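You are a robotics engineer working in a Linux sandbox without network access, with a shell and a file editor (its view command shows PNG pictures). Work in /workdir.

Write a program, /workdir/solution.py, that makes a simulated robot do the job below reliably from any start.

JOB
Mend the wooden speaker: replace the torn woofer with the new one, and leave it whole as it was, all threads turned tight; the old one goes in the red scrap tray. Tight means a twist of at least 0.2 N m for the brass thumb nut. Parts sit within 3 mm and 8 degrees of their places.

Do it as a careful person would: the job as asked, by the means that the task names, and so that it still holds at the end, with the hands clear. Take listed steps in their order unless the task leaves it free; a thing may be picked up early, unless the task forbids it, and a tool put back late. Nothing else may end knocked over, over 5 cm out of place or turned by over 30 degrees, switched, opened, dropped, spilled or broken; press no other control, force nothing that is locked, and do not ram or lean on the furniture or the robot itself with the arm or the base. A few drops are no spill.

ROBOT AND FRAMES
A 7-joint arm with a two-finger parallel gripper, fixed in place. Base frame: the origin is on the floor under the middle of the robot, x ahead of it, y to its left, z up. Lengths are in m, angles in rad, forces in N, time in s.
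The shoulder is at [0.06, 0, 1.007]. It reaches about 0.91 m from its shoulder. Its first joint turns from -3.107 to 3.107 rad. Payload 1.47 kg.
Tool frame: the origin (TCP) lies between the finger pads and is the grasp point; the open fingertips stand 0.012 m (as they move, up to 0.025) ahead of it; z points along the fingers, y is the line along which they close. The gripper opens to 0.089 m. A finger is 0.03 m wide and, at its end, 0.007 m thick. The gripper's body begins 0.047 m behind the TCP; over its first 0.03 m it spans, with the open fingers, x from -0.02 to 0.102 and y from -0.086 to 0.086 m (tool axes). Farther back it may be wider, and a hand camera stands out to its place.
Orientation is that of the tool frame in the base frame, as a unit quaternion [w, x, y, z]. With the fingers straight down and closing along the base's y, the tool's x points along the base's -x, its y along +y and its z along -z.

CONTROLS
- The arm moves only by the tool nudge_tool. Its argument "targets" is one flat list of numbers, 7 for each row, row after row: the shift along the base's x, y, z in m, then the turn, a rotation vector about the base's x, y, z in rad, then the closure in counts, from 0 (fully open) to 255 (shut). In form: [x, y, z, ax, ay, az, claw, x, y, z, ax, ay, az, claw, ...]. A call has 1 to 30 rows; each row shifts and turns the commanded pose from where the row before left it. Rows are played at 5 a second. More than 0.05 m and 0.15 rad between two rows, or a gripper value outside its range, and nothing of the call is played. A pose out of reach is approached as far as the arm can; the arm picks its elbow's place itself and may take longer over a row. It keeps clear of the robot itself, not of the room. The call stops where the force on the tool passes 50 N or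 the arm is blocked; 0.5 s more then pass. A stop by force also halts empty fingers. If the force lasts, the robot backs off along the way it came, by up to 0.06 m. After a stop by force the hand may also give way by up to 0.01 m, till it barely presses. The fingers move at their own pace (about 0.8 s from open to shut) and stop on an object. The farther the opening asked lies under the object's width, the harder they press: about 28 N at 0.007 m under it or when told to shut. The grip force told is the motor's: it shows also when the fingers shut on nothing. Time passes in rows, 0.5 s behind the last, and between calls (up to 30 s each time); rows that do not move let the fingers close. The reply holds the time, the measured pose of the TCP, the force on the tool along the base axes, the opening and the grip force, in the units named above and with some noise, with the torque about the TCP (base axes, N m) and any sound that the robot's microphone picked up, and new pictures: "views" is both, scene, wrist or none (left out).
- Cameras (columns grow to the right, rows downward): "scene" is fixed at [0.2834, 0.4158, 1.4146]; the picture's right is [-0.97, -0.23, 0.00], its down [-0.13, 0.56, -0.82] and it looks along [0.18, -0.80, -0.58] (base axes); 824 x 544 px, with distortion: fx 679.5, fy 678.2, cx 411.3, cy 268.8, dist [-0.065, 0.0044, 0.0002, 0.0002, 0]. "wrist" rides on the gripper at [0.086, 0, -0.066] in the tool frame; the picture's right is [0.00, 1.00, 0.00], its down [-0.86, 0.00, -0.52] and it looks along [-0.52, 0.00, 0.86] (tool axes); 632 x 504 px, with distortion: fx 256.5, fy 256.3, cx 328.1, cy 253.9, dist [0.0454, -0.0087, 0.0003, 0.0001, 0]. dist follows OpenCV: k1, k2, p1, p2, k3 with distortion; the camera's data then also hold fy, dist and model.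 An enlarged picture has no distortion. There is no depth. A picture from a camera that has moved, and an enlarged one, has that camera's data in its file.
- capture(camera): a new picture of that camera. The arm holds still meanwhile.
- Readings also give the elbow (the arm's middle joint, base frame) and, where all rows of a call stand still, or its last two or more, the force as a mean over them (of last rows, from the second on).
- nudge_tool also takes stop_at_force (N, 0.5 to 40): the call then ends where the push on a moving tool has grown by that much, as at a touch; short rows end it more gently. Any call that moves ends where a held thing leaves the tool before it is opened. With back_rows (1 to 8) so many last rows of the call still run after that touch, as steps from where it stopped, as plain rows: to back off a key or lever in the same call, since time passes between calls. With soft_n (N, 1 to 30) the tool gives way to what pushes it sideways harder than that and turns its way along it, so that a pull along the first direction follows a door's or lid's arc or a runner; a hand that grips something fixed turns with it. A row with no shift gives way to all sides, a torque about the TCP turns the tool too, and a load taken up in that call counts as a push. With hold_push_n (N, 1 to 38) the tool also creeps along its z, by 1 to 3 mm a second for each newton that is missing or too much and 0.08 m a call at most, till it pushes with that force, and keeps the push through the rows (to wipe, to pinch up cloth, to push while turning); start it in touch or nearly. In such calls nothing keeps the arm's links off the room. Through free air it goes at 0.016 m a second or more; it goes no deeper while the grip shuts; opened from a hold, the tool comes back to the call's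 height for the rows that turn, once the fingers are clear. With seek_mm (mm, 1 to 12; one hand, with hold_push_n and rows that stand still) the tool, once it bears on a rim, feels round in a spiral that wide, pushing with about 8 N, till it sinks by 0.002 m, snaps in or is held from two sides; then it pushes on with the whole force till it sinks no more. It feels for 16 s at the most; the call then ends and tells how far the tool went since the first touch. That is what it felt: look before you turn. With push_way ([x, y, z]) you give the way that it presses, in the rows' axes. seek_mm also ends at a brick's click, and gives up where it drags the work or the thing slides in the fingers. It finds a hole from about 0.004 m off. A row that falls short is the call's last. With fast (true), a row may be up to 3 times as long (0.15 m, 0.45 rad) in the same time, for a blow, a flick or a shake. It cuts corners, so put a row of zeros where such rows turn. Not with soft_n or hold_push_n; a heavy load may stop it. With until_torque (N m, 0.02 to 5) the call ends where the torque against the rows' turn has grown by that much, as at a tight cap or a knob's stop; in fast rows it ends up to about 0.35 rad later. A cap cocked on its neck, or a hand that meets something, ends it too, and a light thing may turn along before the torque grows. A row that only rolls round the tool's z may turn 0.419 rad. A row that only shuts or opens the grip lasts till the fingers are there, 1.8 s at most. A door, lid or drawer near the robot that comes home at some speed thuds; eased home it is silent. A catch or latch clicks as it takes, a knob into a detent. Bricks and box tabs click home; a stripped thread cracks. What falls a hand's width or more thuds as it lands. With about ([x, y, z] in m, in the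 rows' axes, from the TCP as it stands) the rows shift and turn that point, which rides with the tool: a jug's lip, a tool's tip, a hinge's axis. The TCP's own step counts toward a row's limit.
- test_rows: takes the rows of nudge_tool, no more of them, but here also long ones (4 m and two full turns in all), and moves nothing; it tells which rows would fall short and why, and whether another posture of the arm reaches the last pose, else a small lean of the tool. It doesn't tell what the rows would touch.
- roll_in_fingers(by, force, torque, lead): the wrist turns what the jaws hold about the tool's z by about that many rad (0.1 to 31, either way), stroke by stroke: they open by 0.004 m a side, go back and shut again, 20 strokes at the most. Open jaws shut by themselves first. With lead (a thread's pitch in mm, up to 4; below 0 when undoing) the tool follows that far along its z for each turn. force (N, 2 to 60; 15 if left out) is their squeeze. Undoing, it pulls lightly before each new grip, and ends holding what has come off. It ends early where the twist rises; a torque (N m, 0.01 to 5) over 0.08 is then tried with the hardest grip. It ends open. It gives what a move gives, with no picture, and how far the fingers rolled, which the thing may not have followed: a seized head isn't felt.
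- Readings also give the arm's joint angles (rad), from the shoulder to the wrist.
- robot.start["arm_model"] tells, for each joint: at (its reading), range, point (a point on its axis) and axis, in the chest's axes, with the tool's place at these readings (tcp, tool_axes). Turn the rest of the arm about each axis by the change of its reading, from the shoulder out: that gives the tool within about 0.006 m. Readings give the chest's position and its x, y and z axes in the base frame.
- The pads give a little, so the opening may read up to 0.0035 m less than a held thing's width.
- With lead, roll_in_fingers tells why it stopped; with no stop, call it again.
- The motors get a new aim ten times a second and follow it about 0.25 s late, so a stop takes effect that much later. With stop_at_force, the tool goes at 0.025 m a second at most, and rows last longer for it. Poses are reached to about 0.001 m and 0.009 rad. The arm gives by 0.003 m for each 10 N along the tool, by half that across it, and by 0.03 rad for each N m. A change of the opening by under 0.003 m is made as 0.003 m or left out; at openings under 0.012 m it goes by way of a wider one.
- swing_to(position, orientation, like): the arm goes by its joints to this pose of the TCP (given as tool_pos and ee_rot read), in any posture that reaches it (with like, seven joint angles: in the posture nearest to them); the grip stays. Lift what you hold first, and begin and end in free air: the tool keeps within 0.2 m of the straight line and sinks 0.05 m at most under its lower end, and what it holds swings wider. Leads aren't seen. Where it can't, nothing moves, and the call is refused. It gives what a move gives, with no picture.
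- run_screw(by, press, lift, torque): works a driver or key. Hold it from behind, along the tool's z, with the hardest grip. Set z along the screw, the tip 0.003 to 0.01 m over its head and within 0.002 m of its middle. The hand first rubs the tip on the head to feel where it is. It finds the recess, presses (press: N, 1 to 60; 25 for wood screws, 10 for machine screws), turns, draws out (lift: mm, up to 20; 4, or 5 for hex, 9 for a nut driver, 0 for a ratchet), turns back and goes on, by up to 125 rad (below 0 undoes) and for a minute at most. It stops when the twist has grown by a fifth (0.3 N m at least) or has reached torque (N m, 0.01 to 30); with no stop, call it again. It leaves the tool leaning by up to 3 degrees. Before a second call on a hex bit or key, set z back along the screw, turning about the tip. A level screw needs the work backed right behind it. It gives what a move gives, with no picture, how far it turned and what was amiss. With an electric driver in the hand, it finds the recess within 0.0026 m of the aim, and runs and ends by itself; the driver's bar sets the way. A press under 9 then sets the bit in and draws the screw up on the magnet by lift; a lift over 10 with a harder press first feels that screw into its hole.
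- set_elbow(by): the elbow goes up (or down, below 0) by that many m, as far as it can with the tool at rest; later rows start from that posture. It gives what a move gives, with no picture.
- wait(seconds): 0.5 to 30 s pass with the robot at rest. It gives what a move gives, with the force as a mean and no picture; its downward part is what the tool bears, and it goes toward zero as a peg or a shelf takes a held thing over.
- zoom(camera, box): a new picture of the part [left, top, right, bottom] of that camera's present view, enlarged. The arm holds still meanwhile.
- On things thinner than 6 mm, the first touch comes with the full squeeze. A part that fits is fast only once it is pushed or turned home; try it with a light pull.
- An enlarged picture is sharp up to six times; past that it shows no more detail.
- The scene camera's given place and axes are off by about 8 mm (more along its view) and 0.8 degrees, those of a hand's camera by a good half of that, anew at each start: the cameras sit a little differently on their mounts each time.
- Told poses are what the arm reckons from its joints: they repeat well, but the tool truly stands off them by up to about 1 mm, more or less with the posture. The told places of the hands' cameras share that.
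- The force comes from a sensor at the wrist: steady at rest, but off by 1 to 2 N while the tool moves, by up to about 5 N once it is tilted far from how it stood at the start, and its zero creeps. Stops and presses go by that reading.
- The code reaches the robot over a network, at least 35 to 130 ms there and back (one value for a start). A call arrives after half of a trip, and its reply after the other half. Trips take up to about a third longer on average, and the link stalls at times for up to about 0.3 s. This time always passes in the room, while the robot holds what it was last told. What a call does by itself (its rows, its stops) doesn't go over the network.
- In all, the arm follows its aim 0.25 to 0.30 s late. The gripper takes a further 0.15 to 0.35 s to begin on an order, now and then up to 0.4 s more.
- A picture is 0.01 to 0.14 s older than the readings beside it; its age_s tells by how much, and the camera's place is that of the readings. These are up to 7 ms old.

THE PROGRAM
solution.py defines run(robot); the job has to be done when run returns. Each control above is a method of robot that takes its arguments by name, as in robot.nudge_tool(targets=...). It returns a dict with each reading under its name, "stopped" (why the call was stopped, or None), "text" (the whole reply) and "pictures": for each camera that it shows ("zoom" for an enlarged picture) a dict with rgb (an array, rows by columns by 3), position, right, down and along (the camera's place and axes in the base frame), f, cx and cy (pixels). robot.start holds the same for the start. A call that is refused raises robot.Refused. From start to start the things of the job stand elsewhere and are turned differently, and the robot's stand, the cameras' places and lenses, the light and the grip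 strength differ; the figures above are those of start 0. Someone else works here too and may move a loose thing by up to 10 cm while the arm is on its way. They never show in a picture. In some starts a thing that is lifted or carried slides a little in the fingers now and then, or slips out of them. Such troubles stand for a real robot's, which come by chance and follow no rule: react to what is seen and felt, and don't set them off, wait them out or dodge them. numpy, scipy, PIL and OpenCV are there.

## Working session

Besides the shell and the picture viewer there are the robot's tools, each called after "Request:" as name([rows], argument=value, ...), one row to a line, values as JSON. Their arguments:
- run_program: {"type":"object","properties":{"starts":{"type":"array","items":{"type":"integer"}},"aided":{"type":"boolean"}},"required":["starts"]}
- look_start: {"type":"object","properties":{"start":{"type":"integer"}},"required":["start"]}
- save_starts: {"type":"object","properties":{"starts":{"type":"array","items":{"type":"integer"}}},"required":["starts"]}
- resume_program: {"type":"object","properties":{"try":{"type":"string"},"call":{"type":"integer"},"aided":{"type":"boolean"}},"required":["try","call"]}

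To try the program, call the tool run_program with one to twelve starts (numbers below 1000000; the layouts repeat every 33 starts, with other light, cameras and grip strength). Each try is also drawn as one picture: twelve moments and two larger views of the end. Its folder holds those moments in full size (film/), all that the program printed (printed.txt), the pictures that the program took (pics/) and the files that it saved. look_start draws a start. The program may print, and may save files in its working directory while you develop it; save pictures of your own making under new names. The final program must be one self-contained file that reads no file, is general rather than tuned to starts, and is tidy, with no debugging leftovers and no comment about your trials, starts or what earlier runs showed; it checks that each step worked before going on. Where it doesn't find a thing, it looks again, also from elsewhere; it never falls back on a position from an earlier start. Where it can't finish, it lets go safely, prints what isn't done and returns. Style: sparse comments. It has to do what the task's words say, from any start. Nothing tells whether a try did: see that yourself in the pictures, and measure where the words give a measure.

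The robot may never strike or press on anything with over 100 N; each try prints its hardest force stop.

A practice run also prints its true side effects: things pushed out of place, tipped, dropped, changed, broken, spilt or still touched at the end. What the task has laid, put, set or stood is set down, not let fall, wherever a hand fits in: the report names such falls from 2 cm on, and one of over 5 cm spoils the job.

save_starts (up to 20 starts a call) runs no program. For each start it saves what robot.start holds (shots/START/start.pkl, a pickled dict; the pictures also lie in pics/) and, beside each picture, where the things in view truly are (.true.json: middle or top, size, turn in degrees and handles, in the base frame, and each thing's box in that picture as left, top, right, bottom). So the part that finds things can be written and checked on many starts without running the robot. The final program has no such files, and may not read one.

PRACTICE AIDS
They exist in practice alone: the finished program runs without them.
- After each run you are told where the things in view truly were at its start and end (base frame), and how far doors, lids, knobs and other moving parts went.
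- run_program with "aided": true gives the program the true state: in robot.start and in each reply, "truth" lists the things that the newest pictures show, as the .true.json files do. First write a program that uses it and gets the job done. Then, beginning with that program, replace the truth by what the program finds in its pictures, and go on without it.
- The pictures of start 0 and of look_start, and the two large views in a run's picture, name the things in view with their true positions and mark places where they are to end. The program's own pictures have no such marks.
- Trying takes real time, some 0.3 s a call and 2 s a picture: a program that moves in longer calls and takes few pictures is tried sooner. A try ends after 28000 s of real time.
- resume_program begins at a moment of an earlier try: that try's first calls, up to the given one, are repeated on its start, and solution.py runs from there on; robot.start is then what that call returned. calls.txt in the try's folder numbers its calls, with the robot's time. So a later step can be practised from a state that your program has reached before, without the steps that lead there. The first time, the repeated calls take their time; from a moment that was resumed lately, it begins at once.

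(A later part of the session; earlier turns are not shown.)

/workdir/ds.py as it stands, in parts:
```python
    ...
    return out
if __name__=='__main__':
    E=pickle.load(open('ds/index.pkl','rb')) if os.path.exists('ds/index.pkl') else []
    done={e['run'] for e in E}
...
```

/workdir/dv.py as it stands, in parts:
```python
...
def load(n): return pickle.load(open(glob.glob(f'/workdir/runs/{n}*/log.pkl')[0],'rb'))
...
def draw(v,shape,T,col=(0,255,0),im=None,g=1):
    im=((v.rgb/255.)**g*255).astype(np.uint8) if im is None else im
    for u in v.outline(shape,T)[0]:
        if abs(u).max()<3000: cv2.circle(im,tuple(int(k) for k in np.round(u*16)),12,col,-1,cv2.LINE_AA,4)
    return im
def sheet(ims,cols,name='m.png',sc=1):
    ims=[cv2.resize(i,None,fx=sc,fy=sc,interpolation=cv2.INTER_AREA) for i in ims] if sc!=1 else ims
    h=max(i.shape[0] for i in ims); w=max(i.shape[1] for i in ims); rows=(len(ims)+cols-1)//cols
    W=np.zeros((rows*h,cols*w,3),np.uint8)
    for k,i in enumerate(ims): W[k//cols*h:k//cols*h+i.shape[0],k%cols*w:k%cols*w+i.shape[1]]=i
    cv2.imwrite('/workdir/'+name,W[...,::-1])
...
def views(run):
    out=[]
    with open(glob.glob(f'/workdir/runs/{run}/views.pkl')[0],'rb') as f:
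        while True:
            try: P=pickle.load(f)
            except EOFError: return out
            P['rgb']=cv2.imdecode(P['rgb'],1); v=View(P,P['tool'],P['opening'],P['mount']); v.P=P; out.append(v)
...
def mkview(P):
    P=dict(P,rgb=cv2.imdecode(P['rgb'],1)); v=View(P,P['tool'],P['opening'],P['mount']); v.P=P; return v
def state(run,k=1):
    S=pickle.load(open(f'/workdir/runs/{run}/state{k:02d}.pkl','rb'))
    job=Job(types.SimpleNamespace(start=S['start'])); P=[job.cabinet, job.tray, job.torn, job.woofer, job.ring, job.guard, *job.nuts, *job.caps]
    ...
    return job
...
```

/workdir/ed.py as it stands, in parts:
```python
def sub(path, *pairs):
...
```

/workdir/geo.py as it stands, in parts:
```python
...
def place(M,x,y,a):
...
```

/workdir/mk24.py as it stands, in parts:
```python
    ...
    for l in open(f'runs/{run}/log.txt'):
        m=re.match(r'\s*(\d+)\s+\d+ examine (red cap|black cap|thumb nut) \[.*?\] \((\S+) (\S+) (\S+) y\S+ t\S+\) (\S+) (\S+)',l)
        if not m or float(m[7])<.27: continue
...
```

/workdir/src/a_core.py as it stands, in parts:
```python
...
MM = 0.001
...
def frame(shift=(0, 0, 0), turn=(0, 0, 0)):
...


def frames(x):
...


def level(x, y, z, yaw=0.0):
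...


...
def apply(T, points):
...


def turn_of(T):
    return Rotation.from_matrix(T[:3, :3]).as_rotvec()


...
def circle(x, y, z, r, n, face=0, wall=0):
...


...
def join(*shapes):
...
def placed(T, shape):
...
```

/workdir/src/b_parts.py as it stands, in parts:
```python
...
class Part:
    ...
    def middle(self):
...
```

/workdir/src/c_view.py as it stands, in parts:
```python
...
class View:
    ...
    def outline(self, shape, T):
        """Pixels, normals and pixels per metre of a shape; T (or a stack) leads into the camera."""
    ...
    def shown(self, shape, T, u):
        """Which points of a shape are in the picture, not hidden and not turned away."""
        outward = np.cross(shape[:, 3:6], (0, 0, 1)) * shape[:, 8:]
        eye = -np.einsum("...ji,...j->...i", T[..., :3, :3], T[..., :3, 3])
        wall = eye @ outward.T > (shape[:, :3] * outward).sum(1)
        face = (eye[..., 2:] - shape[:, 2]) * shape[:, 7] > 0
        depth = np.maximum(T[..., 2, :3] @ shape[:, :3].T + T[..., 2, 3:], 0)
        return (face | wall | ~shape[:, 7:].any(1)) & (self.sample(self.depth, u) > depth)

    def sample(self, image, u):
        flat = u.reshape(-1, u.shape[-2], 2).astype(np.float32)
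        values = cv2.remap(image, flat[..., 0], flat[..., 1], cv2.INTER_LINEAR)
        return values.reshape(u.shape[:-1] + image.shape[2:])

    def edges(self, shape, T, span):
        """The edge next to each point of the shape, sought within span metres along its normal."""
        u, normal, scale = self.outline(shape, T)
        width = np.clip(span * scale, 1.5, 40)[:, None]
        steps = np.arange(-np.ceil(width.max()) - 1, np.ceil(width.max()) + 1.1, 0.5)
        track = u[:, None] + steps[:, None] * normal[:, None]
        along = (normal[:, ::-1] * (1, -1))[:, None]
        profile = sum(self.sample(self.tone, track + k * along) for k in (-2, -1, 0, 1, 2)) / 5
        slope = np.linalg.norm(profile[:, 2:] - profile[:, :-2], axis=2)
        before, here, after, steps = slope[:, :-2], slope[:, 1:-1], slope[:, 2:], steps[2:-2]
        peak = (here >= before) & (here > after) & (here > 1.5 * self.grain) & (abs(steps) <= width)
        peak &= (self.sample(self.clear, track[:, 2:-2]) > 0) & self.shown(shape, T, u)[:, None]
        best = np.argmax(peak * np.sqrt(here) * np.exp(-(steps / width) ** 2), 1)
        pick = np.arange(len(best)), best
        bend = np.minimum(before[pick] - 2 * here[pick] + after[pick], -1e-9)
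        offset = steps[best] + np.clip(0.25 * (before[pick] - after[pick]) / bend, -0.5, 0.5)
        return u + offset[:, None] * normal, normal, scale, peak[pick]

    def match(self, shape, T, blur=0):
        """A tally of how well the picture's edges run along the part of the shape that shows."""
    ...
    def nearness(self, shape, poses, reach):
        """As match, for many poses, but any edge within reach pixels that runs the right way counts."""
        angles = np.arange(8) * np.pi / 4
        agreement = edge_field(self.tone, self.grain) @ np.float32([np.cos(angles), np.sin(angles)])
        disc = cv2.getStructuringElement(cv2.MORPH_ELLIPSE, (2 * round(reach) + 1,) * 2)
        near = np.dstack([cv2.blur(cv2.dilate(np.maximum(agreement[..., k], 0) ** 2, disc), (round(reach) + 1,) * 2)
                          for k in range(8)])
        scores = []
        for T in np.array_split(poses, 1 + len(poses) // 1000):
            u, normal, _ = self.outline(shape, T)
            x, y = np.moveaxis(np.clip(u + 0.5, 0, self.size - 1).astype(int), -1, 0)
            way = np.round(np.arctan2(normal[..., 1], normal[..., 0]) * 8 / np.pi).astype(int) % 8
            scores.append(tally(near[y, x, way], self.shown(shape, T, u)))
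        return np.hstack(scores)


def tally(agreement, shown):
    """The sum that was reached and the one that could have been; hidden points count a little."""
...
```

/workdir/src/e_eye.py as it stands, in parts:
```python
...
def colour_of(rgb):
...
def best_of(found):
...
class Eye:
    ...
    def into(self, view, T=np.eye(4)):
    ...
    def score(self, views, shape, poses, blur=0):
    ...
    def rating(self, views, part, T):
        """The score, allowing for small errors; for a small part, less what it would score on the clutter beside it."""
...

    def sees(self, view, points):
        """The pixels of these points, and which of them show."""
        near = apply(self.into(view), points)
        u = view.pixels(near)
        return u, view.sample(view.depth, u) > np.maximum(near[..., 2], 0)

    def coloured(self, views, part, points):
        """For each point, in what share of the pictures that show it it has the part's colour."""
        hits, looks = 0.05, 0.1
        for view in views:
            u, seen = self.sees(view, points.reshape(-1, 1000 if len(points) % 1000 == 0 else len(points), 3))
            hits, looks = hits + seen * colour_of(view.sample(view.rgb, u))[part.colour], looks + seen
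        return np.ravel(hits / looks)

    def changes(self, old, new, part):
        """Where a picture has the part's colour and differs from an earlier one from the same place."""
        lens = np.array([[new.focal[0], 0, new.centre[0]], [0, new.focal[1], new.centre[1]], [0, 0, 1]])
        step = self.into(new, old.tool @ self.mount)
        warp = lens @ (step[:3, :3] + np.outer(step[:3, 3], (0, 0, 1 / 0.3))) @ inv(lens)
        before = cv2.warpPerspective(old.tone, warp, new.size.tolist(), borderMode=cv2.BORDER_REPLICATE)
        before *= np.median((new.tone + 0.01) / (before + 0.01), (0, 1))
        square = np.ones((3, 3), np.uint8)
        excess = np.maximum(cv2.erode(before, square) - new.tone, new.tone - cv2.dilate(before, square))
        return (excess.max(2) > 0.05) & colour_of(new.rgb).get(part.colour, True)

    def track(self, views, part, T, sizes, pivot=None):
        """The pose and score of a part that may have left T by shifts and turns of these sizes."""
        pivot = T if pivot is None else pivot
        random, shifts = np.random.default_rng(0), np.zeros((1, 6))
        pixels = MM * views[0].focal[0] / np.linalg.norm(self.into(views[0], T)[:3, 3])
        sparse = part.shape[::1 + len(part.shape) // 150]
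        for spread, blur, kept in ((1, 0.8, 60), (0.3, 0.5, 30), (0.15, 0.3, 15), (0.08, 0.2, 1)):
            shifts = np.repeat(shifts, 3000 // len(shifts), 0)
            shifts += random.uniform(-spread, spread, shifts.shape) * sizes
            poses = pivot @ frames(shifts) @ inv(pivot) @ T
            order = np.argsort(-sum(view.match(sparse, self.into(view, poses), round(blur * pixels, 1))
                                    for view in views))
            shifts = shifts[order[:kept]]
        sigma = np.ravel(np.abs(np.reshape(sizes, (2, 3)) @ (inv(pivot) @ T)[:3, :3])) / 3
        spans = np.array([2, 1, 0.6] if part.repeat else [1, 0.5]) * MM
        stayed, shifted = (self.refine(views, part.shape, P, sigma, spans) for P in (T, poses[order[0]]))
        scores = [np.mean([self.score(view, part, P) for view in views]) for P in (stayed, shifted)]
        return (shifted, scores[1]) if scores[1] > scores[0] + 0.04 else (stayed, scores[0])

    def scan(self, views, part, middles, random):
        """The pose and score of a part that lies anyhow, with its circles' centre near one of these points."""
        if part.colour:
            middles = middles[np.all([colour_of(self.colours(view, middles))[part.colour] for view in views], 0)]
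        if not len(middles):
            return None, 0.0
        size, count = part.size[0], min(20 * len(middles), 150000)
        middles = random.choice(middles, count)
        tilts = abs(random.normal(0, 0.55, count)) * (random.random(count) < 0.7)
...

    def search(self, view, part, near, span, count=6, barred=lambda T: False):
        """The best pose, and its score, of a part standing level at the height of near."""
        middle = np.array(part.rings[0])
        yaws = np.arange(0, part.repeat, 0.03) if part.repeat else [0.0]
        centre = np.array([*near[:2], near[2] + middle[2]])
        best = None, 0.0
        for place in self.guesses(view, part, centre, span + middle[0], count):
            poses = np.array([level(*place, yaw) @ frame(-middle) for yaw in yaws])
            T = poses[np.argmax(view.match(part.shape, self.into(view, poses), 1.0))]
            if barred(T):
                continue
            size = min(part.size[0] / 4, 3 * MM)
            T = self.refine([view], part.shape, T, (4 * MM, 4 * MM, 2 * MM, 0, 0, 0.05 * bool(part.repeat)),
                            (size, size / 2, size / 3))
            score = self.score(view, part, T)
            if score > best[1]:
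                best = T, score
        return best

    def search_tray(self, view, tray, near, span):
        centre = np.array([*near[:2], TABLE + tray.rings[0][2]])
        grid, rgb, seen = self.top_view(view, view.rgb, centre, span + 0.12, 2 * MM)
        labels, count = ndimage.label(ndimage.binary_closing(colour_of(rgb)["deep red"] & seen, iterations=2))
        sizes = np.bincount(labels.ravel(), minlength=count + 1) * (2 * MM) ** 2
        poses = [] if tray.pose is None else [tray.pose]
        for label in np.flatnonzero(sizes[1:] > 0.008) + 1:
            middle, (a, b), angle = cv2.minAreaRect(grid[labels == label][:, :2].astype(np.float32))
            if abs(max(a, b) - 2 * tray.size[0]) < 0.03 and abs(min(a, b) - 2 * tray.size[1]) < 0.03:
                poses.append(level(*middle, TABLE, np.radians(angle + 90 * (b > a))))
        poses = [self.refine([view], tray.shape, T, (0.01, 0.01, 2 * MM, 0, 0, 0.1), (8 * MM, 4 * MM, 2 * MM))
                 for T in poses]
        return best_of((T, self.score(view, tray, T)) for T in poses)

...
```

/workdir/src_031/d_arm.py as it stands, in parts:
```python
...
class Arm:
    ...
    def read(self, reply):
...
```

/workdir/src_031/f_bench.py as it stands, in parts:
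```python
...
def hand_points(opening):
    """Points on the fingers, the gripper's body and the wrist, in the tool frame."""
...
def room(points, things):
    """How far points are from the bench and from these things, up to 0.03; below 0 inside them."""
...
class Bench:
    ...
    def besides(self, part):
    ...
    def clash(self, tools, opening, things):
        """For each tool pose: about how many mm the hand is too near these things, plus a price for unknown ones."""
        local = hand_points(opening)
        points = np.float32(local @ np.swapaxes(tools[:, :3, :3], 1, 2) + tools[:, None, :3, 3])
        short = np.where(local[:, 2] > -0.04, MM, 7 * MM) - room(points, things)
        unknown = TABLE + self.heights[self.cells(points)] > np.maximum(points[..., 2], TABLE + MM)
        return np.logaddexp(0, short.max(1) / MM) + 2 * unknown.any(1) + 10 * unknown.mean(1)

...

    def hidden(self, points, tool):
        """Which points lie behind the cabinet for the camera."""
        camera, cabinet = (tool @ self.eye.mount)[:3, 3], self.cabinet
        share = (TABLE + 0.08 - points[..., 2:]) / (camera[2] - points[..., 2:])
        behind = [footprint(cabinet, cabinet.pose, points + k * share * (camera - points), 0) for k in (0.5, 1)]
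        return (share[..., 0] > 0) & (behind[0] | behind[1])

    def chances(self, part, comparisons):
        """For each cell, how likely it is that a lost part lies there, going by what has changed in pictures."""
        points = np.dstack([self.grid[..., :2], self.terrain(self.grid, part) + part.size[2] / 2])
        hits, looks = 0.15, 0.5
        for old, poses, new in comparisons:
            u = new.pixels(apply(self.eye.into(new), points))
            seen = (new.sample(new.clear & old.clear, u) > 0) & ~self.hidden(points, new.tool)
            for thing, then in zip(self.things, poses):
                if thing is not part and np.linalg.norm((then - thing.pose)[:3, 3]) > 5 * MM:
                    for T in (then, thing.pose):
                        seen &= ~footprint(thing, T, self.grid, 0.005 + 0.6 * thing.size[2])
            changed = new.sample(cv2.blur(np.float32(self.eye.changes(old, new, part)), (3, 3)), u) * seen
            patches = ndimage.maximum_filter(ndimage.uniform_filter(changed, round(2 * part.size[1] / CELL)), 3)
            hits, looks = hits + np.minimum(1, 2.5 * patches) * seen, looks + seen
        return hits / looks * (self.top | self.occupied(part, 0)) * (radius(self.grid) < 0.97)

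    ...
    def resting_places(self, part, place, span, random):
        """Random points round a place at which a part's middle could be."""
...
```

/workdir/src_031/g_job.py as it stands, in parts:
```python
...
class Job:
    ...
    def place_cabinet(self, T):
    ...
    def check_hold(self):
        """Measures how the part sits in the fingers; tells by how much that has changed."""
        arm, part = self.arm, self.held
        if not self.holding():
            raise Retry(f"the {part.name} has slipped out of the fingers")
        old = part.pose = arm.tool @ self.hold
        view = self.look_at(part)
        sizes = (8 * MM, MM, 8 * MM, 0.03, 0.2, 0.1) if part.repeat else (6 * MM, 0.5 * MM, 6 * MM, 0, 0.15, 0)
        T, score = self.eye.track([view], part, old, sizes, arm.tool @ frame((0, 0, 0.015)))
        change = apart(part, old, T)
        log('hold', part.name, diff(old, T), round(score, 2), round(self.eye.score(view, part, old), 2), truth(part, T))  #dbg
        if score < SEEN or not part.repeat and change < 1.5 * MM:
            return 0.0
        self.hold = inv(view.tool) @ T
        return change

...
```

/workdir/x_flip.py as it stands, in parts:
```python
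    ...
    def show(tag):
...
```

```bash
cd /workdir && python - <<'E'
from ed import sub
sub('src/c_view.py',
("""    def edges(self, shape, T, span):""","""    def cells(self, u):
        return tuple(np.moveaxis(np.clip(u + 0.5, 0, self.size - 1).astype(int), -1, 0)[::-1])

    def edges(self, shape, T, span):"""),
("""            x, y = np.moveaxis(np.clip(u + 0.5, 0, self.size - 1).astype(int), -1, 0)
""",""),
("tally(near[y, x, way], self.shown(shape, T, u))","tally(near[(*self.cells(u), way)], self.shown(shape, T, u))"))
s=open('src/e_eye.py').read()
a=s.index("    def sees(self"); b=s.index("    def changes(self")
s=s[:a]+'''    def sees(self, view, points):
        """The pixels of these points, and which of them show."""
        near = apply(self.into(view), points)
        cells = view.cells(view.pixels(near))
        return cells, view.depth[cells] > np.maximum(near[..., 2], 0)

    def coloured(self, views, part, points):
        """For each point, in what share of the pictures that show it it has the part's colour."""
        hits, looks = 0.0, 0.1
        for view in views:
            cells, seen = self.sees(view, points)
            hits, looks = hits + seen * colour_of(view.rgb[cells]).get(part.colour, True), looks + seen
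        return hits / looks

'''+s[b:]
a=s.index("    def scan(self"); b=s.index("    def search(self")
s=s[:a]+'''    def scan(self, views, part, middles, others, random):
        """Likely poses of a part that lies anyhow, with its circles' centre near one of these points."""
        middles = middles[self.coloured(views, part, middles) > 0.7] if part.small else middles
        if not len(middles):
            return []
        size, count = part.size[0], min(20 * len(middles), 150000)
        tilts = abs(random.normal(0, 0.55 if part.small else 0.75, count)) * (random.random(count) < 0.7)
        tilts += random.choice([0, np.pi / 2, np.pi], count) * part.small
        turns = np.stack([random.uniform(0, 2 * np.pi, count), tilts, random.uniform(0, 2 * np.pi, count)], 1)
        poses = frames(np.hstack([random.choice(middles, count), Rotation.from_euler("ZYZ", turns).as_rotvec()]))
        to_foot = frame(-part.middle())
        sparse = placed(to_foot, part.shape[::1 + len(part.shape) // 60])
        pixels = views[0].focal[0] / np.linalg.norm(apply(self.into(views[0]), middles.mean(0)))
        reach = 1.5 * MM + 0.06 * size
        for kept in (3000, 1500, 600, 300, 150, 60, 30):
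            scores = np.divide(*sum(view.nearness(sparse, self.into(view, poses), reach * pixels) for view in views))
            order = np.argsort(-scores)[:kept + 6000]
            sunk = -room(spread_out(poses[order], sparse[:, :3]), others).min(1) - 0.5 * reach - MM
            best = poses[order[np.argsort(np.maximum(sunk, 0) / 0.02 - scores[order])[:kept]]]
            poses = np.repeat(best, 4 + 12000 // kept, 0)
            steps = random.normal(0, 0.7 * reach, (len(poses), 6)) / np.repeat((1, 0.6 * size), 3)
            steps[::4, 5] *= 10
            poses = np.concatenate([best, poses @ frames(steps)])
            reach *= 0.72
        turned = best[0] @ np.array([frame(turn=(np.pi, 0, 0))] if part.small else
                                    [level(0, 0, 0, yaw) for yaw in np.arange(0.2, 6.1, 0.03)]) @ to_foot
        return [best[0] @ to_foot, turned[np.argmax(self.score(views, part.shape, turned, 1.0))]]

    def confirm(self, views, part, poses):
        """The best of these poses after a fine fit, and its rating."""
        size = part.size[0]
        sizes = np.array([1, 1, 1, 1 / size, 1 / size, bool(part.repeat) / size]) * (MM + 0.02 * size)
        inside = join(*[circle(0, 0, z, 0.7 * size, 16) for z in np.linspace(0, part.size[2], 3)])[:, :3]
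        poses = [self.track(views, part, T, sizes, T @ frame(part.middle()))[0] for T in poses]
        return best_of((T, self.rating(views, part, T)) for T in poses
                       if not part.small or self.coloured(views, part, apply(T, inside)).mean() > 0.35)

'''+s[b:]
open('src/e_eye.py','w').write(s)
sub('src/e_eye.py',
("""            order = np.argsort(-sum(view.match(sparse, self.into(view, poses), round(blur * pixels, 1))
                                    for view in views))
            shifts = shifts[order[:kept]]
""","""            order = np.argsort(-self.score(views, sparse, poses, round(blur * pixels, 1)))
            shifts = shifts[order[:kept]]
"""),
("scores = [np.mean([self.score(view, part, P) for view in views]) for P in (stayed, shifted)]","scores = self.score(views, part.shape, np.array([stayed, shifted]))"),
("T = poses[np.argmax(view.match(part.shape, self.into(view, poses), 1.0))]","T = poses[np.argmax(self.score([view], part.shape, poses, 1.0))]"),
("score = self.score(view, part, T)","score = self.score([view], part.shape, T)"),
("self.score(view, tray, T)","self.score([view], tray.shape, T)"))
sub('src/a_core.py',("""def turn_of(T):""","""def spread_out(poses, points):
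    return points @ np.swapaxes(poses[:, :3, :3], 1, 2) + poses[:, None, :3, 3]


def turn_of(T):"""))
s=open('src/f_bench.py').read()
a=s.index("    def hidden(self"); b=s.index("    def chances(self")
s=s[:a]+'''    def screens(self, part):
        return [thing for thing in self.besides(part) if thing.name != "wire guard"]

    def shade(self, view, part):
        """Tells a picture how far each pixel sees before it meets a known thing."""
        camera, rays = view.tool @ self.eye.mount, view.rays(4)
        depth, going = np.full(rays.shape[:2], 0.05), np.ones(rays.shape[:2], bool)
        for _ in range(60):
            free = room(apply(camera, rays[going] * depth[going, None]), self.screens(part))
            depth[going] += np.maximum(free, 1.5 * MM) / np.linalg.norm(rays[going], axis=1)
            going[going] = free > 0
        view.depth = view.clear * cv2.resize(np.float32(depth + 3 * MM + 9 * going), view.size.tolist(),
                                             interpolation=cv2.INTER_NEAREST)
        return view

    def hidden(self, part, place, tool):
        """Whether a known thing stands between the camera and a part at this place."""
        return room(np.linspace(place, (tool @ self.eye.mount)[:3, 3], 60)[3:], self.screens(part)).min() < 0

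'''+s[b:]
open('src/f_bench.py','w').write(s)
sub('src/f_bench.py',
("""            u = new.pixels(apply(self.eye.into(new), points))
            seen = (new.sample(new.clear & old.clear, u) > 0) & ~self.hidden(points, new.tool)
""","""            cells, seen = self.eye.sees(self.shade(new, part), points)
"""),
("changed = new.sample(cv2.blur(np.float32(self.eye.changes(old, new, part)), (3, 3)), u) * seen","changed = cv2.blur(np.float32(self.eye.changes(old, new, part)), (3, 3))[cells] * seen"),
("""        local = hand_points(opening)
        points = np.float32(local @ np.swapaxes(tools[:, :3, :3], 1, 2) + tools[:, None, :3, 3])
""","""        local = hand_points(opening)
        points = np.float32(spread_out(tools, local))
"""))
sub('src/g_job.py',("self.eye.score(view, part, old)","self.eye.score([view], part.shape, old)"))
E
cat > bm.py <<'E'
import sys,os
os.environ['OMP_NUM_THREADS']=os.environ['OPENBLAS_NUM_THREADS']='1'
from dv import *
cv2.setNumThreads(1)
E=pickle.load(open('ds/index.pkl','rb'))
def oldscore(e):
    import re
    m=re.search(r'\) (\S+) (\S+)',e['old']); return float(m[2]) if m else 0.
def oldok(e):
    import re
    m=re.search(r'true-est \[(.*?)\]',e['old']); return bool(m) and np.linalg.norm(np.array(m[1].split(),float))<(3 if 'cap' in e['name'] or 'nut' in e['name'] else 6)
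def setup(e):
    job=state(e['run'],e['k']); part=job.steps()[e['k']][1]
    V=[mkview(P) for P in pickle.load(open(f"ds/{e['run']}_{e['call']}.pkl",'rb'))]
    job.place_cabinet(V[-1].P['cabinet']); job.bench.heights=job.bench.heights*0
    return job,part,[job.bench.shade(v,part) for v in V]
def centre(part,T): return apply(T,(0.0165 if 'woofer' in part.name else 0,0,part.size[2]/2))
def one(e):
    t0=time.time(); job,part,V=setup(e); t1=time.time()
    span=.04 if part.small else .13
    mid=job.bench.resting_places(part,e['place'],span+.01,job.random)
    whole=part if part.sides is None else replace(part,shape=part.sides)
    T,s=job.eye.confirm(V,whole,job.eye.scan(V,whole,mid,job.bench.besides(part),job.random))
    err=np.linalg.norm(centre(part,T)-e['true'][0])*1000 if T is not None and e['true'] else 999
    tilt=np.degrees(np.arccos(T[2,2])) if T is not None else 0
    line='%s %4d %-11s pos%d old %s %.2f | new %s %.2f err %.1f tilt %.0f/%s z %.3f  %.0f+%.0fs'%(e['run'],e['call'],e['name'],e['pos'],'ok ' if oldok(e) else '-- ',oldscore(e),'ok ' if err<(3 if part.small else 6) else '-- ',s,err,tilt,e['true'] and e['true'][1],e['true'][0][2] if e['true'] else 0,t1-t0,time.time()-t1)
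    return line
def pick(which):
    r=np.random.default_rng(1); P=[e for e in E if e['pos']]; N=[e for e in E if not e['pos']]
    if which=='hard':
        seen={}; 
        for e in P:
            if not oldok(e) or oldscore(e)<.42: seen.setdefault((e['run'],e['k']),[]).append(e)
        return [e for L in seen.values() for e in L[:4]]
    if which=='easy':
        L=[e for e in P if oldok(e) and oldscore(e)>=.42]; return [L[i] for i in sorted(r.choice(len(L),50,replace=False))]
    if which=='neg':
        seen={}
        for e in sorted(N,key=lambda e:-oldscore(e)): seen.setdefault((e['run'],e['k']),[]).append(e)
        return [e for L in seen.values() for e in L[:2]]
    return [e for e in E if which in '%s_%d '%(e['run'],e['call'])]
if __name__=='__main__':
    from multiprocessing import Pool
    L=[e for w in sys.argv[1:] for e in pick(w)]; print(len(L),flush=True)
    with Pool(2) as p:
        for l in p.imap(one,L): print(l,flush=True)
E
time timeout 570 python bm.py hard > o1.txt; cat o1.txt
```

```text
55
025_start89  711 black cap   pos1 old ok  0.40 | new ok  0.40 err 0.8 tilt 89/90 z 0.748  0+9s
025_start89  722 black cap   pos1 old ok  0.40 | new ok  0.44 err 0.1 tilt 90/90 z 0.748  0+8s
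025_start89 1230 black cap   pos1 old ok  0.39 | new ok  0.41 err 0.9 tilt 90/90 z 0.748  0+9s
025_start89 1626 black cap   pos1 old ok  0.41 | new ok  0.41 err 0.4 tilt 92/90 z 0.748  0+8s
028_start41  458 clamp ring  pos1 old --  0.24 | new --  0.27 err 188.0 tilt 48/90 z 0.804  1+11s
028_start41  469 clamp ring  pos1 old --  0.24 | new --  0.37 err 147.4 tilt 51/90 z 0.804  1+12s
028_start41  500 clamp ring  pos1 old --  0.27 | new --  0.38 err 129.4 tilt 52/90 z 0.804  0+11s
028_start41  511 clamp ring  pos1 old --  0.23 | new --  0.38 err 169.8 tilt 50/90 z 0.804  1+12s
028_start45   87 red cap     pos1 old ok  0.39 | new ok  0.61 err 1.2 tilt 1/0 z 0.749  1+11s
028_start45  115 red cap     pos1 old ok  0.40 | new ok  0.52 err 1.6 tilt 1/0 z 0.749  1+11s
028_start45  124 red cap     pos1 old ok  0.40 | new ok  0.61 err 1.4 tilt 2/0 z 0.749  1+11s
028_start45  139 red cap     pos1 old ok  0.41 | new ok  0.60 err 1.1 tilt 1/0 z 0.749  1+11s
028_start46  141 thumb nut   pos1 old --  0.19 | new ok  0.26 err 2.9 tilt 3/0 z 0.851  1+14s
028_start48  920 thumb nut   pos1 old ok  0.41 | new ok  0.26 err 0.9 tilt 5/0 z 0.747  0+8s
028_start48  929 thumb nut   pos1 old ok  0.40 | new ok  0.26 err 0.6 tilt 2/0 z 0.747  0+7s
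030_start53  235 thumb nut   pos1 old --  0.14 | new --  0.21 err 4.1 tilt 4/0 z 0.851  1+13s
030_start53  372 thumb nut   pos1 old --  0.16 | new ok  0.35 err 0.8 tilt 1/0 z 0.747  1+13s
030_start55  468 red cap     pos1 old --  0.00 | new ok  0.61 err 1.0 tilt 16/15 z 0.823  1+10s
030_start59  413 red cap     pos1 old --  0.00 | new ok  0.65 err 2.0 tilt 128/129 z 0.821  1+8s
030_start60  450 thumb nut   pos1 old ok  0.14 | new ok  0.26 err 0.3 tilt 79/81 z 0.822  1+15s
030_start60  481 thumb nut   pos1 old ok  0.11 | new ok  0.26 err 0.6 tilt 81/81 z 0.822  1+16s
030_start60  490 thumb nut   pos1 old ok  0.17 | new ok  0.34 err 0.3 tilt 81/81 z 0.822  1+14s
030_start60  499 thumb nut   pos1 old ok  0.36 | new ok  0.34 err 0.4 tilt 81/81 z 0.822  1+16s
030_start61   97 black cap   pos1 old --  0.20 | new ok  0.46 err 1.7 tilt 1/0 z 0.831  1+12s
030_start61  603 thumb nut   pos1 old ok  0.37 | new ok  0.42 err 1.0 tilt 90/90 z 0.753  0+8s
030_start62  387 clamp ring  pos1 old --  0.19 | new --  0.39 err 190.9 tilt 42/66 z 0.816  1+13s
031_start48   99 black cap   pos1 old ok  0.27 | new ok  0.45 err 1.0 tilt 88/90 z 0.752  0+10s
031_start48  108 black cap   pos1 old ok  0.38 | new ok  0.50 err 1.1 tilt 92/90 z 0.752  0+10s
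031_start48  149 black cap   pos1 old ok  0.26 | new ok  0.47 err 1.5 tilt 90/90 z 0.752  0+11s
031_start48  158 black cap   pos1 old --  0.00 | new ok  0.50 err 2.0 tilt 88/90 z 0.752  0+10s
031_start53  150 thumb nut   pos1 old --  0.14 | new ok  0.17 err 1.7 tilt 4/0 z 0.851  1+15s
031_start53  464 clamp ring  pos1 old --  0.24 | new --  0.41 err 119.8 tilt 90/61 z 0.798  1+13s
031_start53  473 clamp ring  pos1 old --  0.26 | new --  0.38 err 155.0 tilt 50/61 z 0.798  1+13s
031_start53  500 clamp ring  pos1 old --  0.21 | new --  0.35 err 144.5 tilt 43/61 z 0.798  1+13s
031_start53  509 clamp ring  pos1 old --  0.21 | new --  0.37 err 140.9 tilt 51/61 z 0.798  1+14s
031_start59  393 thumb nut   pos1 old --  0.14 | new ok  0.35 err 1.1 tilt 80/80 z 0.822  1+15s
031_start59  421 thumb nut   pos1 old ok  0.30 | new ok  0.32 err 1.0 tilt 82/80 z 0.822  1+16s
031_start59  430 thumb nut   pos1 old ok  0.09 | new ok  0.24 err 0.7 tilt 81/80 z 0.822  1+15s
031_start59  486 thumb nut   pos1 old --  0.18 | new ok  0.23 err 0.9 tilt 81/80 z 0.822  1+15s
031_start60  450 thumb nut   pos1 old --  0.16 | new ok  0.27 err 0.6 tilt 88/90 z 0.822  1+15s
031_start60  479 thumb nut   pos1 old ok  0.36 | new ok  0.36 err 0.3 tilt 90/90 z 0.822  1+17s
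031_start60  488 thumb nut   pos1 old ok  0.38 | new ok  0.34 err 0.6 tilt 90/90 z 0.822  1+16s
031_start62  376 clamp ring  pos1 old --  0.20 | new --  0.40 err 188.8 tilt 69/61 z 0.813  1+13s
031_start63  193 thumb nut   pos1 old ok  0.38 | new ok  0.30 err 0.4 tilt 128/128 z 0.828  1+15s
031_start63  202 thumb nut   pos1 old ok  0.30 | new ok  0.28 err 0.5 tilt 130/128 z 0.828  1+14s
031_start63  356 new woofer  pos1 old --  0.19 | new --  0.52 err 101.4 tilt 47/63 z 0.778  0+9s
031_start63  388 new woofer  pos1 old --  0.17 | new ok  0.51 err 1.5 tilt 61/63 z 0.778  0+10s
031_start66  214 thumb nut   pos1 old --  0.16 | new ok  0.37 err 0.8 tilt 146/144 z 0.822  1+13s
031_start66  241 thumb nut   pos1 old ok  0.41 | new ok  0.37 err 0.6 tilt 144/144 z 0.822  1+14s
031_start66  250 thumb nut   pos1 old ok  0.38 | new ok  0.37 err 0.9 tilt 144/144 z 0.822  1+13s
031_start66  282 thumb nut   pos1 old --  0.17 | new ok  0.45 err 1.3 tilt 89/90 z 0.753  0+7s
031_start67  196 thumb nut   pos1 old --  0.14 | new ok  0.26 err 1.1 tilt 91/90 z 0.822  1+14s
031_start67  235 thumb nut   pos1 old --  0.25 | new ok  0.27 err 0.7 tilt 89/90 z 0.822  1+14s
031_start67  253 thumb nut   pos1 old --  0.18 | new ok  0.26 err 0.5 tilt 91/90 z 0.822  1+13s
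031_start67  271 thumb nut   pos1 old --  0.16 | new ok  0.19 err 0.4 tilt 87/90 z 0.822  1+14s
real	5m55.324s
user	11m20.473s
sys	0m17.430s
```

```bash
cd /workdir && cat > bv.py <<'E'
from bm import *
ims=[]
for w in sys.argv[1:]:
    e=pick(w+' ')[0]; job,part,V=setup(e)
    mid=job.bench.resting_places(part,e['place'],.05 if part.small else .14,job.random)
    whole=part if part.sides is None else replace(part,shape=part.sides)
    T,s=job.eye.confirm(V,whole,job.eye.scan(V,whole,mid,job.bench.besides(part),job.random))
    print(w,s,T[:3,3],e['true'],[np.divide(*v.match(whole.shape,job.eye.into(v,T))).round(2) for v in V])
    for v in V:
        C=job.eye.into(v,T); u=v.outline(whole.shape,C)[0]; ims.append(draw(v,whole.shape[v.shown(whole.shape,C,u)],C))
sheet(ims,3,sc=.8)
E
python bv.py 031_start53_464 031_start62_376 031_start63_356
```

```text
031_start53_464 0.406988815164018 [0.601  0.2049 0.8014] (array([0.556, 0.1  , 0.798]), 61) [np.float64(0.11), np.float64(0.37), np.float64(0.5)]
031_start62_376 0.4016602872438349 [0.4964 0.2217 0.8073] (array([0.658, 0.126, 0.813]), 61) [np.float64(0.17), np.float64(0.36), np.float64(0.51)]
031_start63_356 0.5174482504203078 [0.4665 0.3265 0.7646] (array([0.5  , 0.391, 0.778]), 63) [np.float64(0.3), np.float64(0.52), np.float64(0.0)]
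```

View /workdir/m.png

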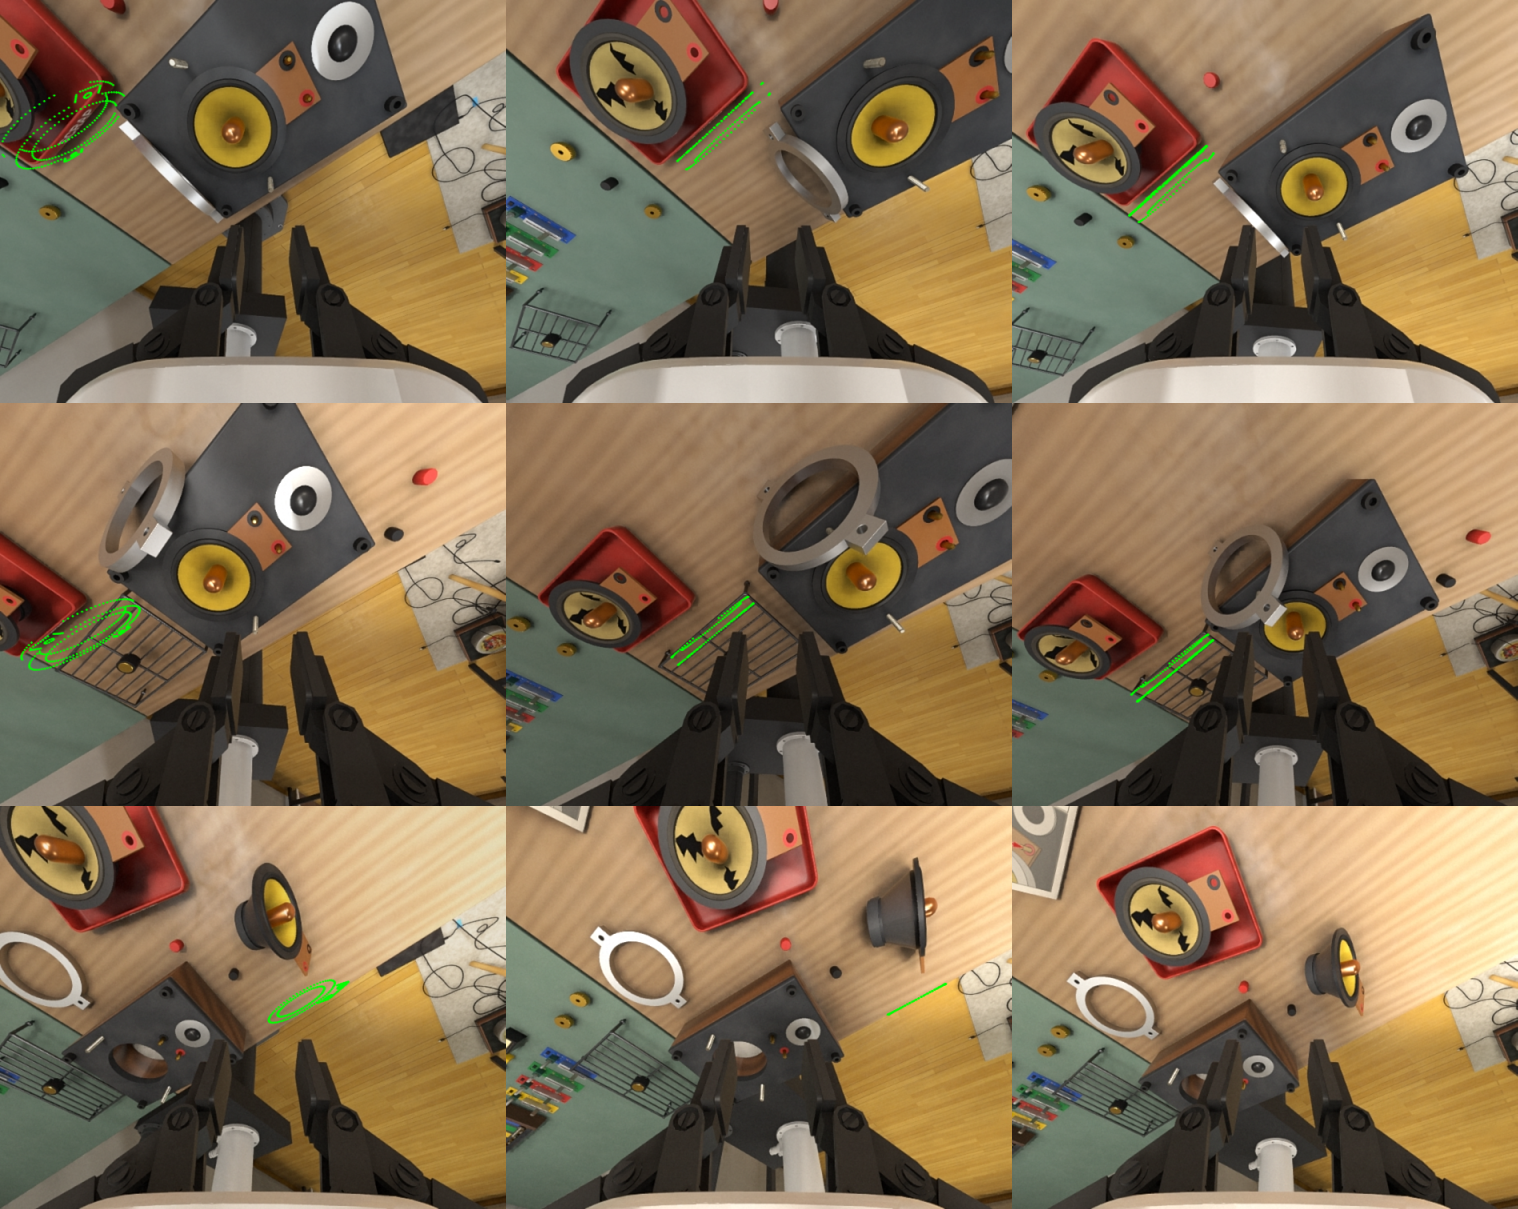

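```bash
cd /workdir && python - <<'E'
from ed import sub
sub('src/c_view.py',
("""        depth = np.maximum(T[..., 2, :3] @ shape[:, :3].T + T[..., 2, 3:], 0)
        return (face | wall | ~shape[:, 7:].any(1)) & (self.sample(self.depth, u) > depth)
""","""        depth = np.maximum(T[..., 2, :3] @ shape[:, :3].T + T[..., 2, 3:], 0)
        # A wide, flat thing seen edge-on would fit any straight edge.
        eye = eye - shape[:, :3].mean(0)
        facing = (abs(eye[..., 2:]) > 0.3 * np.linalg.norm(eye, axis=-1, keepdims=True)) | (np.ptp(shape[:, 0]) < 0.05)
        return (face | wall | ~shape[:, 7:].any(1)) & facing & (self.sample(self.depth, u) > depth)
"""))
sub('bm.py',("    return line\n","    pickle.dump((T,s,err),open(f\"ds/fit_{e['run']}_{e['call']}.pkl\",'wb'))\n    return line\n"),
("    return [e for e in E if which in","    if which=='big': return [e for e in pick('hard') if 'cap' not in e['name'] and 'nut' not in e['name']]\n    return [e for e in E if which in"))
E
(python bm.py big neg easy hard > o1.txt 2>&1 &) ; sleep 560; cat o1.txt
```

```text
166
028_start41  458 clamp ring  pos1 old --  0.24 | new --  0.17 err 107.5 tilt 26/90 z 0.804  1+12s
028_start41  469 clamp ring  pos1 old --  0.24 | new --  0.15 err 101.0 tilt 11/90 z 0.804  1+12s
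028_start41  500 clamp ring  pos1 old --  0.27 | new --  0.18 err 109.6 tilt 20/90 z 0.804  0+12s
028_start41  511 clamp ring  pos1 old --  0.23 | new --  0.14 err 107.3 tilt 4/90 z 0.804  1+12s
030_start62  387 clamp ring  pos1 old --  0.19 | new ok  0.46 err 0.8 tilt 66/66 z 0.816  1+11s
031_start53  464 clamp ring  pos1 old --  0.24 | new --  0.17 err 110.1 tilt 8/61 z 0.798  1+13s
031_start53  473 clamp ring  pos1 old --  0.26 | new --  0.16 err 107.3 tilt 10/61 z 0.798  1+13s
031_start53  500 clamp ring  pos1 old --  0.21 | new --  0.16 err 110.1 tilt 7/61 z 0.798  1+12s
031_start53  509 clamp ring  pos1 old --  0.21 | new --  0.17 err 104.9 tilt 11/61 z 0.798  1+12s
031_start62  376 clamp ring  pos1 old --  0.20 | new ok  0.48 err 0.2 tilt 61/61 z 0.813  1+11s
031_start63  356 new woofer  pos1 old --  0.19 | new ok  0.36 err 1.5 tilt 61/63 z 0.778  0+10s
031_start63  388 new woofer  pos1 old --  0.17 | new ok  0.54 err 0.7 tilt 64/63 z 0.778  0+9s
031_start62  451 clamp ring  pos0 old ok  0.82 | new ok  0.61 err 0.9 tilt 7/6 z 0.753  0+9s
031_start53 1332 clamp ring  pos0 old ok  0.75 | new ok  0.63 err 1.6 tilt 61/61 z 0.798  0+11s
031_start53 1296 clamp ring  pos0 old --  0.33 | new --  0.25 err 215.6 tilt 17/61 z 0.798  0+10s
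030_start59  340 red cap     pos0 old ok  0.70 | new ok  0.70 err 1.8 tilt 130/129 z 0.821  1+7s
030_start59   76 red cap     pos0 old ok  0.50 | new ok  0.67 err 1.2 tilt 130/129 z 0.821  1+8s
028_start48 1070 thumb nut   pos0 old ok  0.67 | new ok  0.51 err 0.8 tilt 2/0 z 0.747  0+11s
031_start59  181 black cap   pos0 old ok  0.66 | new ok  0.66 err 2.3 tilt 90/90 z 0.748  0+5s
031_start59   75 red cap     pos0 old ok  0.63 | new ok  0.71 err 1.6 tilt 175/174 z 0.823  1+7s
027_start77  493 thumb nut   pos0 old ok  0.62 | new ok  0.41 err 0.2 tilt 3/0 z 0.747  0+8s
027_start77  440 thumb nut   pos0 old ok  0.61 | new ok  0.43 err 0.5 tilt 1/0 z 0.747  0+8s
030_start116  919 black cap   pos0 old ok  0.62 | new ok  0.60 err 1.1 tilt 90/90 z 0.748  0+10s
030_start116 1218 black cap   pos0 old ok  0.59 | new ok  0.56 err 1.1 tilt 90/90 z 0.748  0+10s
028_start45  528 red cap     pos0 old ok  0.59 | new ok  0.65 err 0.7 tilt 1/0 z 0.749  1+11s
028_start45  519 red cap     pos0 old ok  0.57 | new ok  0.60 err 1.6 tilt 1/0 z 0.749  1+11s
031_start116  622 black cap   pos0 old ok  0.58 | new ok  0.60 err 0.6 tilt 90/90 z 0.830  1+11s
031_start65  264 thumb nut   pos0 old ok  0.55 | new ok  0.35 err 1.1 tilt 4/0 z 0.747  1+11s
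025_start89 1142 black cap   pos0 old --  0.51 | new --  0.51 err 186.7 tilt 12/90 z 0.748  0+9s
025_start89 1175 black cap   pos0 old --  0.49 | new --  0.49 err 187.2 tilt 10/90 z 0.748  0+9s
030_start55   76 red cap     pos0 old ok  0.51 | new ok  0.55 err 0.9 tilt 16/16 z 0.823  1+9s
030_start55  404 red cap     pos0 old ok  0.47 | new --  0.15 err 43.0 tilt 111/15 z 0.823  1+8s
030_start48  245 thumb nut   pos0 old ok  0.49 | new ok  0.42 err 0.7 tilt 178/180 z 0.747  0+10s
031_start48  750 black cap   pos0 old ok  0.42 | new ok  0.44 err 1.0 tilt 90/90 z 0.752  1+9s
031_start48  488 black cap   pos0 old ok  0.37 | new ok  0.47 err 1.2 tilt 89/90 z 0.752  0+11s
030_start58  681 black cap   pos0 old --  0.37 | new --  0.21 err 147.0 tilt 88/90 z 0.748  0+10s
030_start58  672 black cap   pos0 old --  0.29 | new --  0.25 err 128.3 tilt 84/90 z 0.748  0+10s
028_start41  627 clamp ring  pos0 old --  0.33 | new --  0.25 err 218.6 tilt 15/90 z 0.804  1+11s
028_start41  521 clamp ring  pos0 old --  0.31 | new --  0.23 err 230.8 tilt 5/90 z 0.804  0+12s
030_start60  517 thumb nut   pos0 old ok  0.28 | new ok  0.30 err 0.3 tilt 82/81 z 0.822  1+14s
030_start60  634 thumb nut   pos0 old --  0.25 | new --  0.16 err 82.8 tilt 119/81 z 0.822  1+14s
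031_start64  446 thumb nut   pos0 old --  0.24 | new --  0.19 err 9.2 tilt 178/180 z 0.747  0+7s
028_start116  601 black cap   pos0 old --  0.23 | new --  0.20 err 130.4 tilt 59/180 z 0.749  1+10s
031_start67  327 thumb nut   pos0 old --  0.23 | new --  0.16 err 109.7 tilt 78/90 z 0.822  1+14s
031_start67  356 thumb nut   pos0 old --  0.23 | new --  0.21 err 72.3 tilt 97/90 z 0.822  1+13s
030_start61  128 black cap   pos0 old --  0.20 | new --  0.13 err 114.7 tilt 108/0 z 0.831  1+12s
031_start59  439 thumb nut   pos0 old --  0.20 | new --  0.03 err 176.7 tilt 64/80 z 0.822  1+12s
031_start59  504 thumb nut   pos0 old --  0.20 | new --  0.17 err 89.9 tilt 61/80 z 0.822  1+14s
028_start42  489 thumb nut   pos0 old --  0.18 | new --  0.16 err 166.6 tilt 104/0 z 0.747  0+12s
030_start61  574 thumb nut   pos0 old --  0.18 | new --  0.14 err 272.5 tilt 96/90 z 0.753  0+8s
030_start61  678 thumb nut   pos0 old --  0.00 | new --  0.00 err 999.0 tilt 0/180 z 0.747  0+0s
025_start92  486 red cap     pos0 old --  0.15 | new --  0.10 err 76.6 tilt 88/0 z 0.749  0+7s
028_start41  198 thumb nut   pos0 old --  0.15 | new ok  0.40 err 1.1 tilt 40/40 z 0.832  1+14s
028_start52  420 thumb nut   pos0 old --  0.15 | new --  0.13 err 123.1 tilt 97/0 z 0.747  0+7s
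028_start48   97 black cap   pos0 old --  0.14 | new --  0.17 err 292.9 tilt 63/90 z 0.748  0+9s
030_start43  198 thumb nut   pos0 old --  0.09 | new --  0.11 err 172.7 tilt 84/180 z 0.747  1+14s
030_start53  102 black cap   pos0 old --  0.09 | new --  0.13 err 325.1 tilt 104/90 z 0.748  0+9s
028_start40  584 red cap     pos0 old --  0.00 | new --  0.00 err 999.0 tilt 0/0 z 0.749  0+0s
028_start47  563 red cap     pos0 old --  0.00 | new --  0.19 err 182.6 tilt 110/0 z 0.749  1+10s
028_start48  889 thumb nut   pos0 old --  0.00 | new --  0.00 err 999.0 tilt 0/0 z 0.747  0+0s
031_start65  574 red cap     pos0 old --  0.00 | new --  0.00 err 999.0 tilt 0/0 z 0.749  1+1s
025_start89  403 thumb nut   pos1 old ok  0.67 | new ok  0.50 err 0.5 tilt 1/0 z 0.747  0+7s
025_start89  645 black cap   pos1 old ok  0.68 | new ok  0.68 err 0.4 tilt 90/90 z 0.748  0+9s
025_start89  755 black cap   pos1 old ok  0.42 | new ok  0.38 err 0.4 tilt 88/90 z 0.748  0+9s
025_start89 1504 black cap   pos1 old ok  0.42 | new ok  0.43 err 1.2 tilt 90/90 z 0.748  0+9s
025_start92  548 red cap     pos1 old ok  0.74 | new ok  0.72 err 1.7 tilt 1/0 z 0.749  1+10s
028_start116  358 clamp ring  pos1 old ok  0.89 | new ok  0.66 err 0.7 tilt 0/0 z 0.746  1+10s
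028_start116  367 clamp ring  pos1 old ok  0.91 | new ok  0.69 err 0.4 tilt 0/0 z 0.746  0+11s
028_start116  632 black cap   pos1 old ok  0.71 | new ok  0.68 err 0.8 tilt 179/180 z 0.749  0+9s
028_start40  330 new woofer  pos1 old ok  0.66 | new ok  0.67 err 1.2 tilt 63/63 z 0.778  0+11s
028_start45  323 red cap     pos1 old ok  0.42 | new ok  0.64 err 1.5 tilt 0/0 z 0.749  1+12s
028_start46  415 clamp ring  pos1 old ok  0.86 | new ok  0.68 err 0.4 tilt 3/3 z 0.831  1+13s
028_start47  265 clamp ring  pos1 old ok  0.91 | new ok  0.69 err 0.7 tilt 0/0 z 0.746  0+11s
028_start47  633 red cap     pos1 old ok  0.70 | new ok  0.68 err 1.1 tilt 1/0 z 0.749  0+7s
028_start48  154 black cap   pos1 old ok  0.49 | new ok  0.53 err 2.5 tilt 92/90 z 0.748  1+10s
028_start48  309 black cap   pos1 old ok  0.58 | new ok  0.58 err 1.1 tilt 90/90 z 0.748  0+10s
028_start48  345 black cap   pos1 old ok  0.61 | new ok  0.61 err 1.2 tilt 90/90 z 0.748  0+10s
028_start48  405 black cap   pos1 old ok  0.72 | new ok  0.76 err 1.8 tilt 90/90 z 0.748  0+10s
028_start48  613 thumb nut   pos1 old ok  0.64 | new ok  0.39 err 1.6 tilt 2/0 z 0.747  1+11s
028_start52  148 thumb nut   pos1 old ok  0.67 | new ok  0.48 err 0.7 tilt 1/0 z 0.751  0+10s
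028_start52  238 thumb nut   pos1 old ok  0.53 | new ok  0.43 err 1.5 tilt 1/0 z 0.747  1+13s
028_start52  685 black cap   pos1 old ok  0.76 | new ok  0.75 err 1.8 tilt 1/0 z 0.749  0+5s
030_start116  233 clamp ring  pos1 old ok  0.83 | new ok  0.69 err 0.2 tilt 16/16 z 0.843  1+13s
030_start116  823 black cap   pos1 old ok  0.57 | new ok  0.54 err 0.7 tilt 89/90 z 0.748  1+10s
030_start116  882 black cap   pos1 old ok  0.57 | new ok  0.54 err 1.8 tilt 90/90 z 0.748  1+10s
030_start116  939 black cap   pos1 old ok  0.51 | new ok  0.50 err 0.7 tilt 90/90 z 0.748  1+10s
030_start116 1142 black cap   pos1 old ok  0.52 | new ok  0.51 err 1.0 tilt 90/90 z 0.748  1+10s
030_start43  364 new woofer  pos1 old ok  0.83 | new ok  0.82 err 0.6 tilt 29/29 z 0.793  0+11s
030_start48   58 wire guard  pos1 old ok  0.52 | new ok  0.52 err 1.2 tilt 0/0 z 0.853  1+15s
030_start48  140 black cap   pos1 old ok  0.47 | new ok  0.49 err 1.2 tilt 89/90 z 0.748  0+9s
030_start48  268 thumb nut   pos1 old ok  0.51 | new ok  0.43 err 1.3 tilt 178/180 z 0.747  1+13s
030_start48  277 thumb nut   pos1 old ok  0.52 | new ok  0.42 err 1.1 tilt 179/180 z 0.747  1+13s
030_start55  108 red cap     pos1 old ok  0.58 | new ok  0.61 err 0.6 tilt 16/15 z 0.823  1+11s
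030_start57  311 new woofer  pos1 old ok  0.82 | new ok  0.82 err 1.1 tilt 17/17 z 0.803  0+13s
030_start59  132 red cap     pos1 old ok  0.64 | new ok  0.65 err 1.5 tilt 128/129 z 0.821  1+9s
030_start59  304 red cap     pos1 old ok  0.62 | new ok  0.62 err 2.0 tilt 130/129 z 0.821  1+9s
030_start59  322 red cap     pos1 old ok  0.61 | new ok  0.62 err 2.2 tilt 128/129 z 0.821  1+8s
030_start60   69 wire guard  pos1 old ok  0.60 | new ok  0.60 err 0.2 tilt 22/21 z 0.830  1+15s
030_start61  411 clamp ring  pos1 old ok  0.89 | new ok  0.67 err 0.9 tilt 0/0 z 0.746  0+10s
030_start61  717 thumb nut   pos1 old ok  0.50 | new ok  0.40 err 0.8 tilt 179/180 z 0.747  0+7s
030_start62  232 torn woofer pos1 old ok  0.75 | new ok  0.75 err 0.3 tilt 29/29 z 0.792  0+11s
030_start62  241 torn woofer pos1 old ok  0.77 | new ok  0.77 err 0.2 tilt 29/29 z 0.792  0+11s
031_start116  386 clamp ring  pos1 old ok  0.91 | new ok  0.71 err 0.1 tilt 0/0 z 0.746  0+9s
031_start55  713 wire guard  pos1 old ok  0.59 | new ok  0.59 err 0.7 tilt 10/10 z 0.787  1+13s
031_start59  108 red cap     pos1 old ok  0.66 | new ok  0.66 err 2.0 tilt 92/90 z 0.748  0+5s
031_start59  273 black cap   pos1 old ok  0.71 | new ok  0.70 err 2.0 tilt 1/0 z 0.749  0+9s
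```

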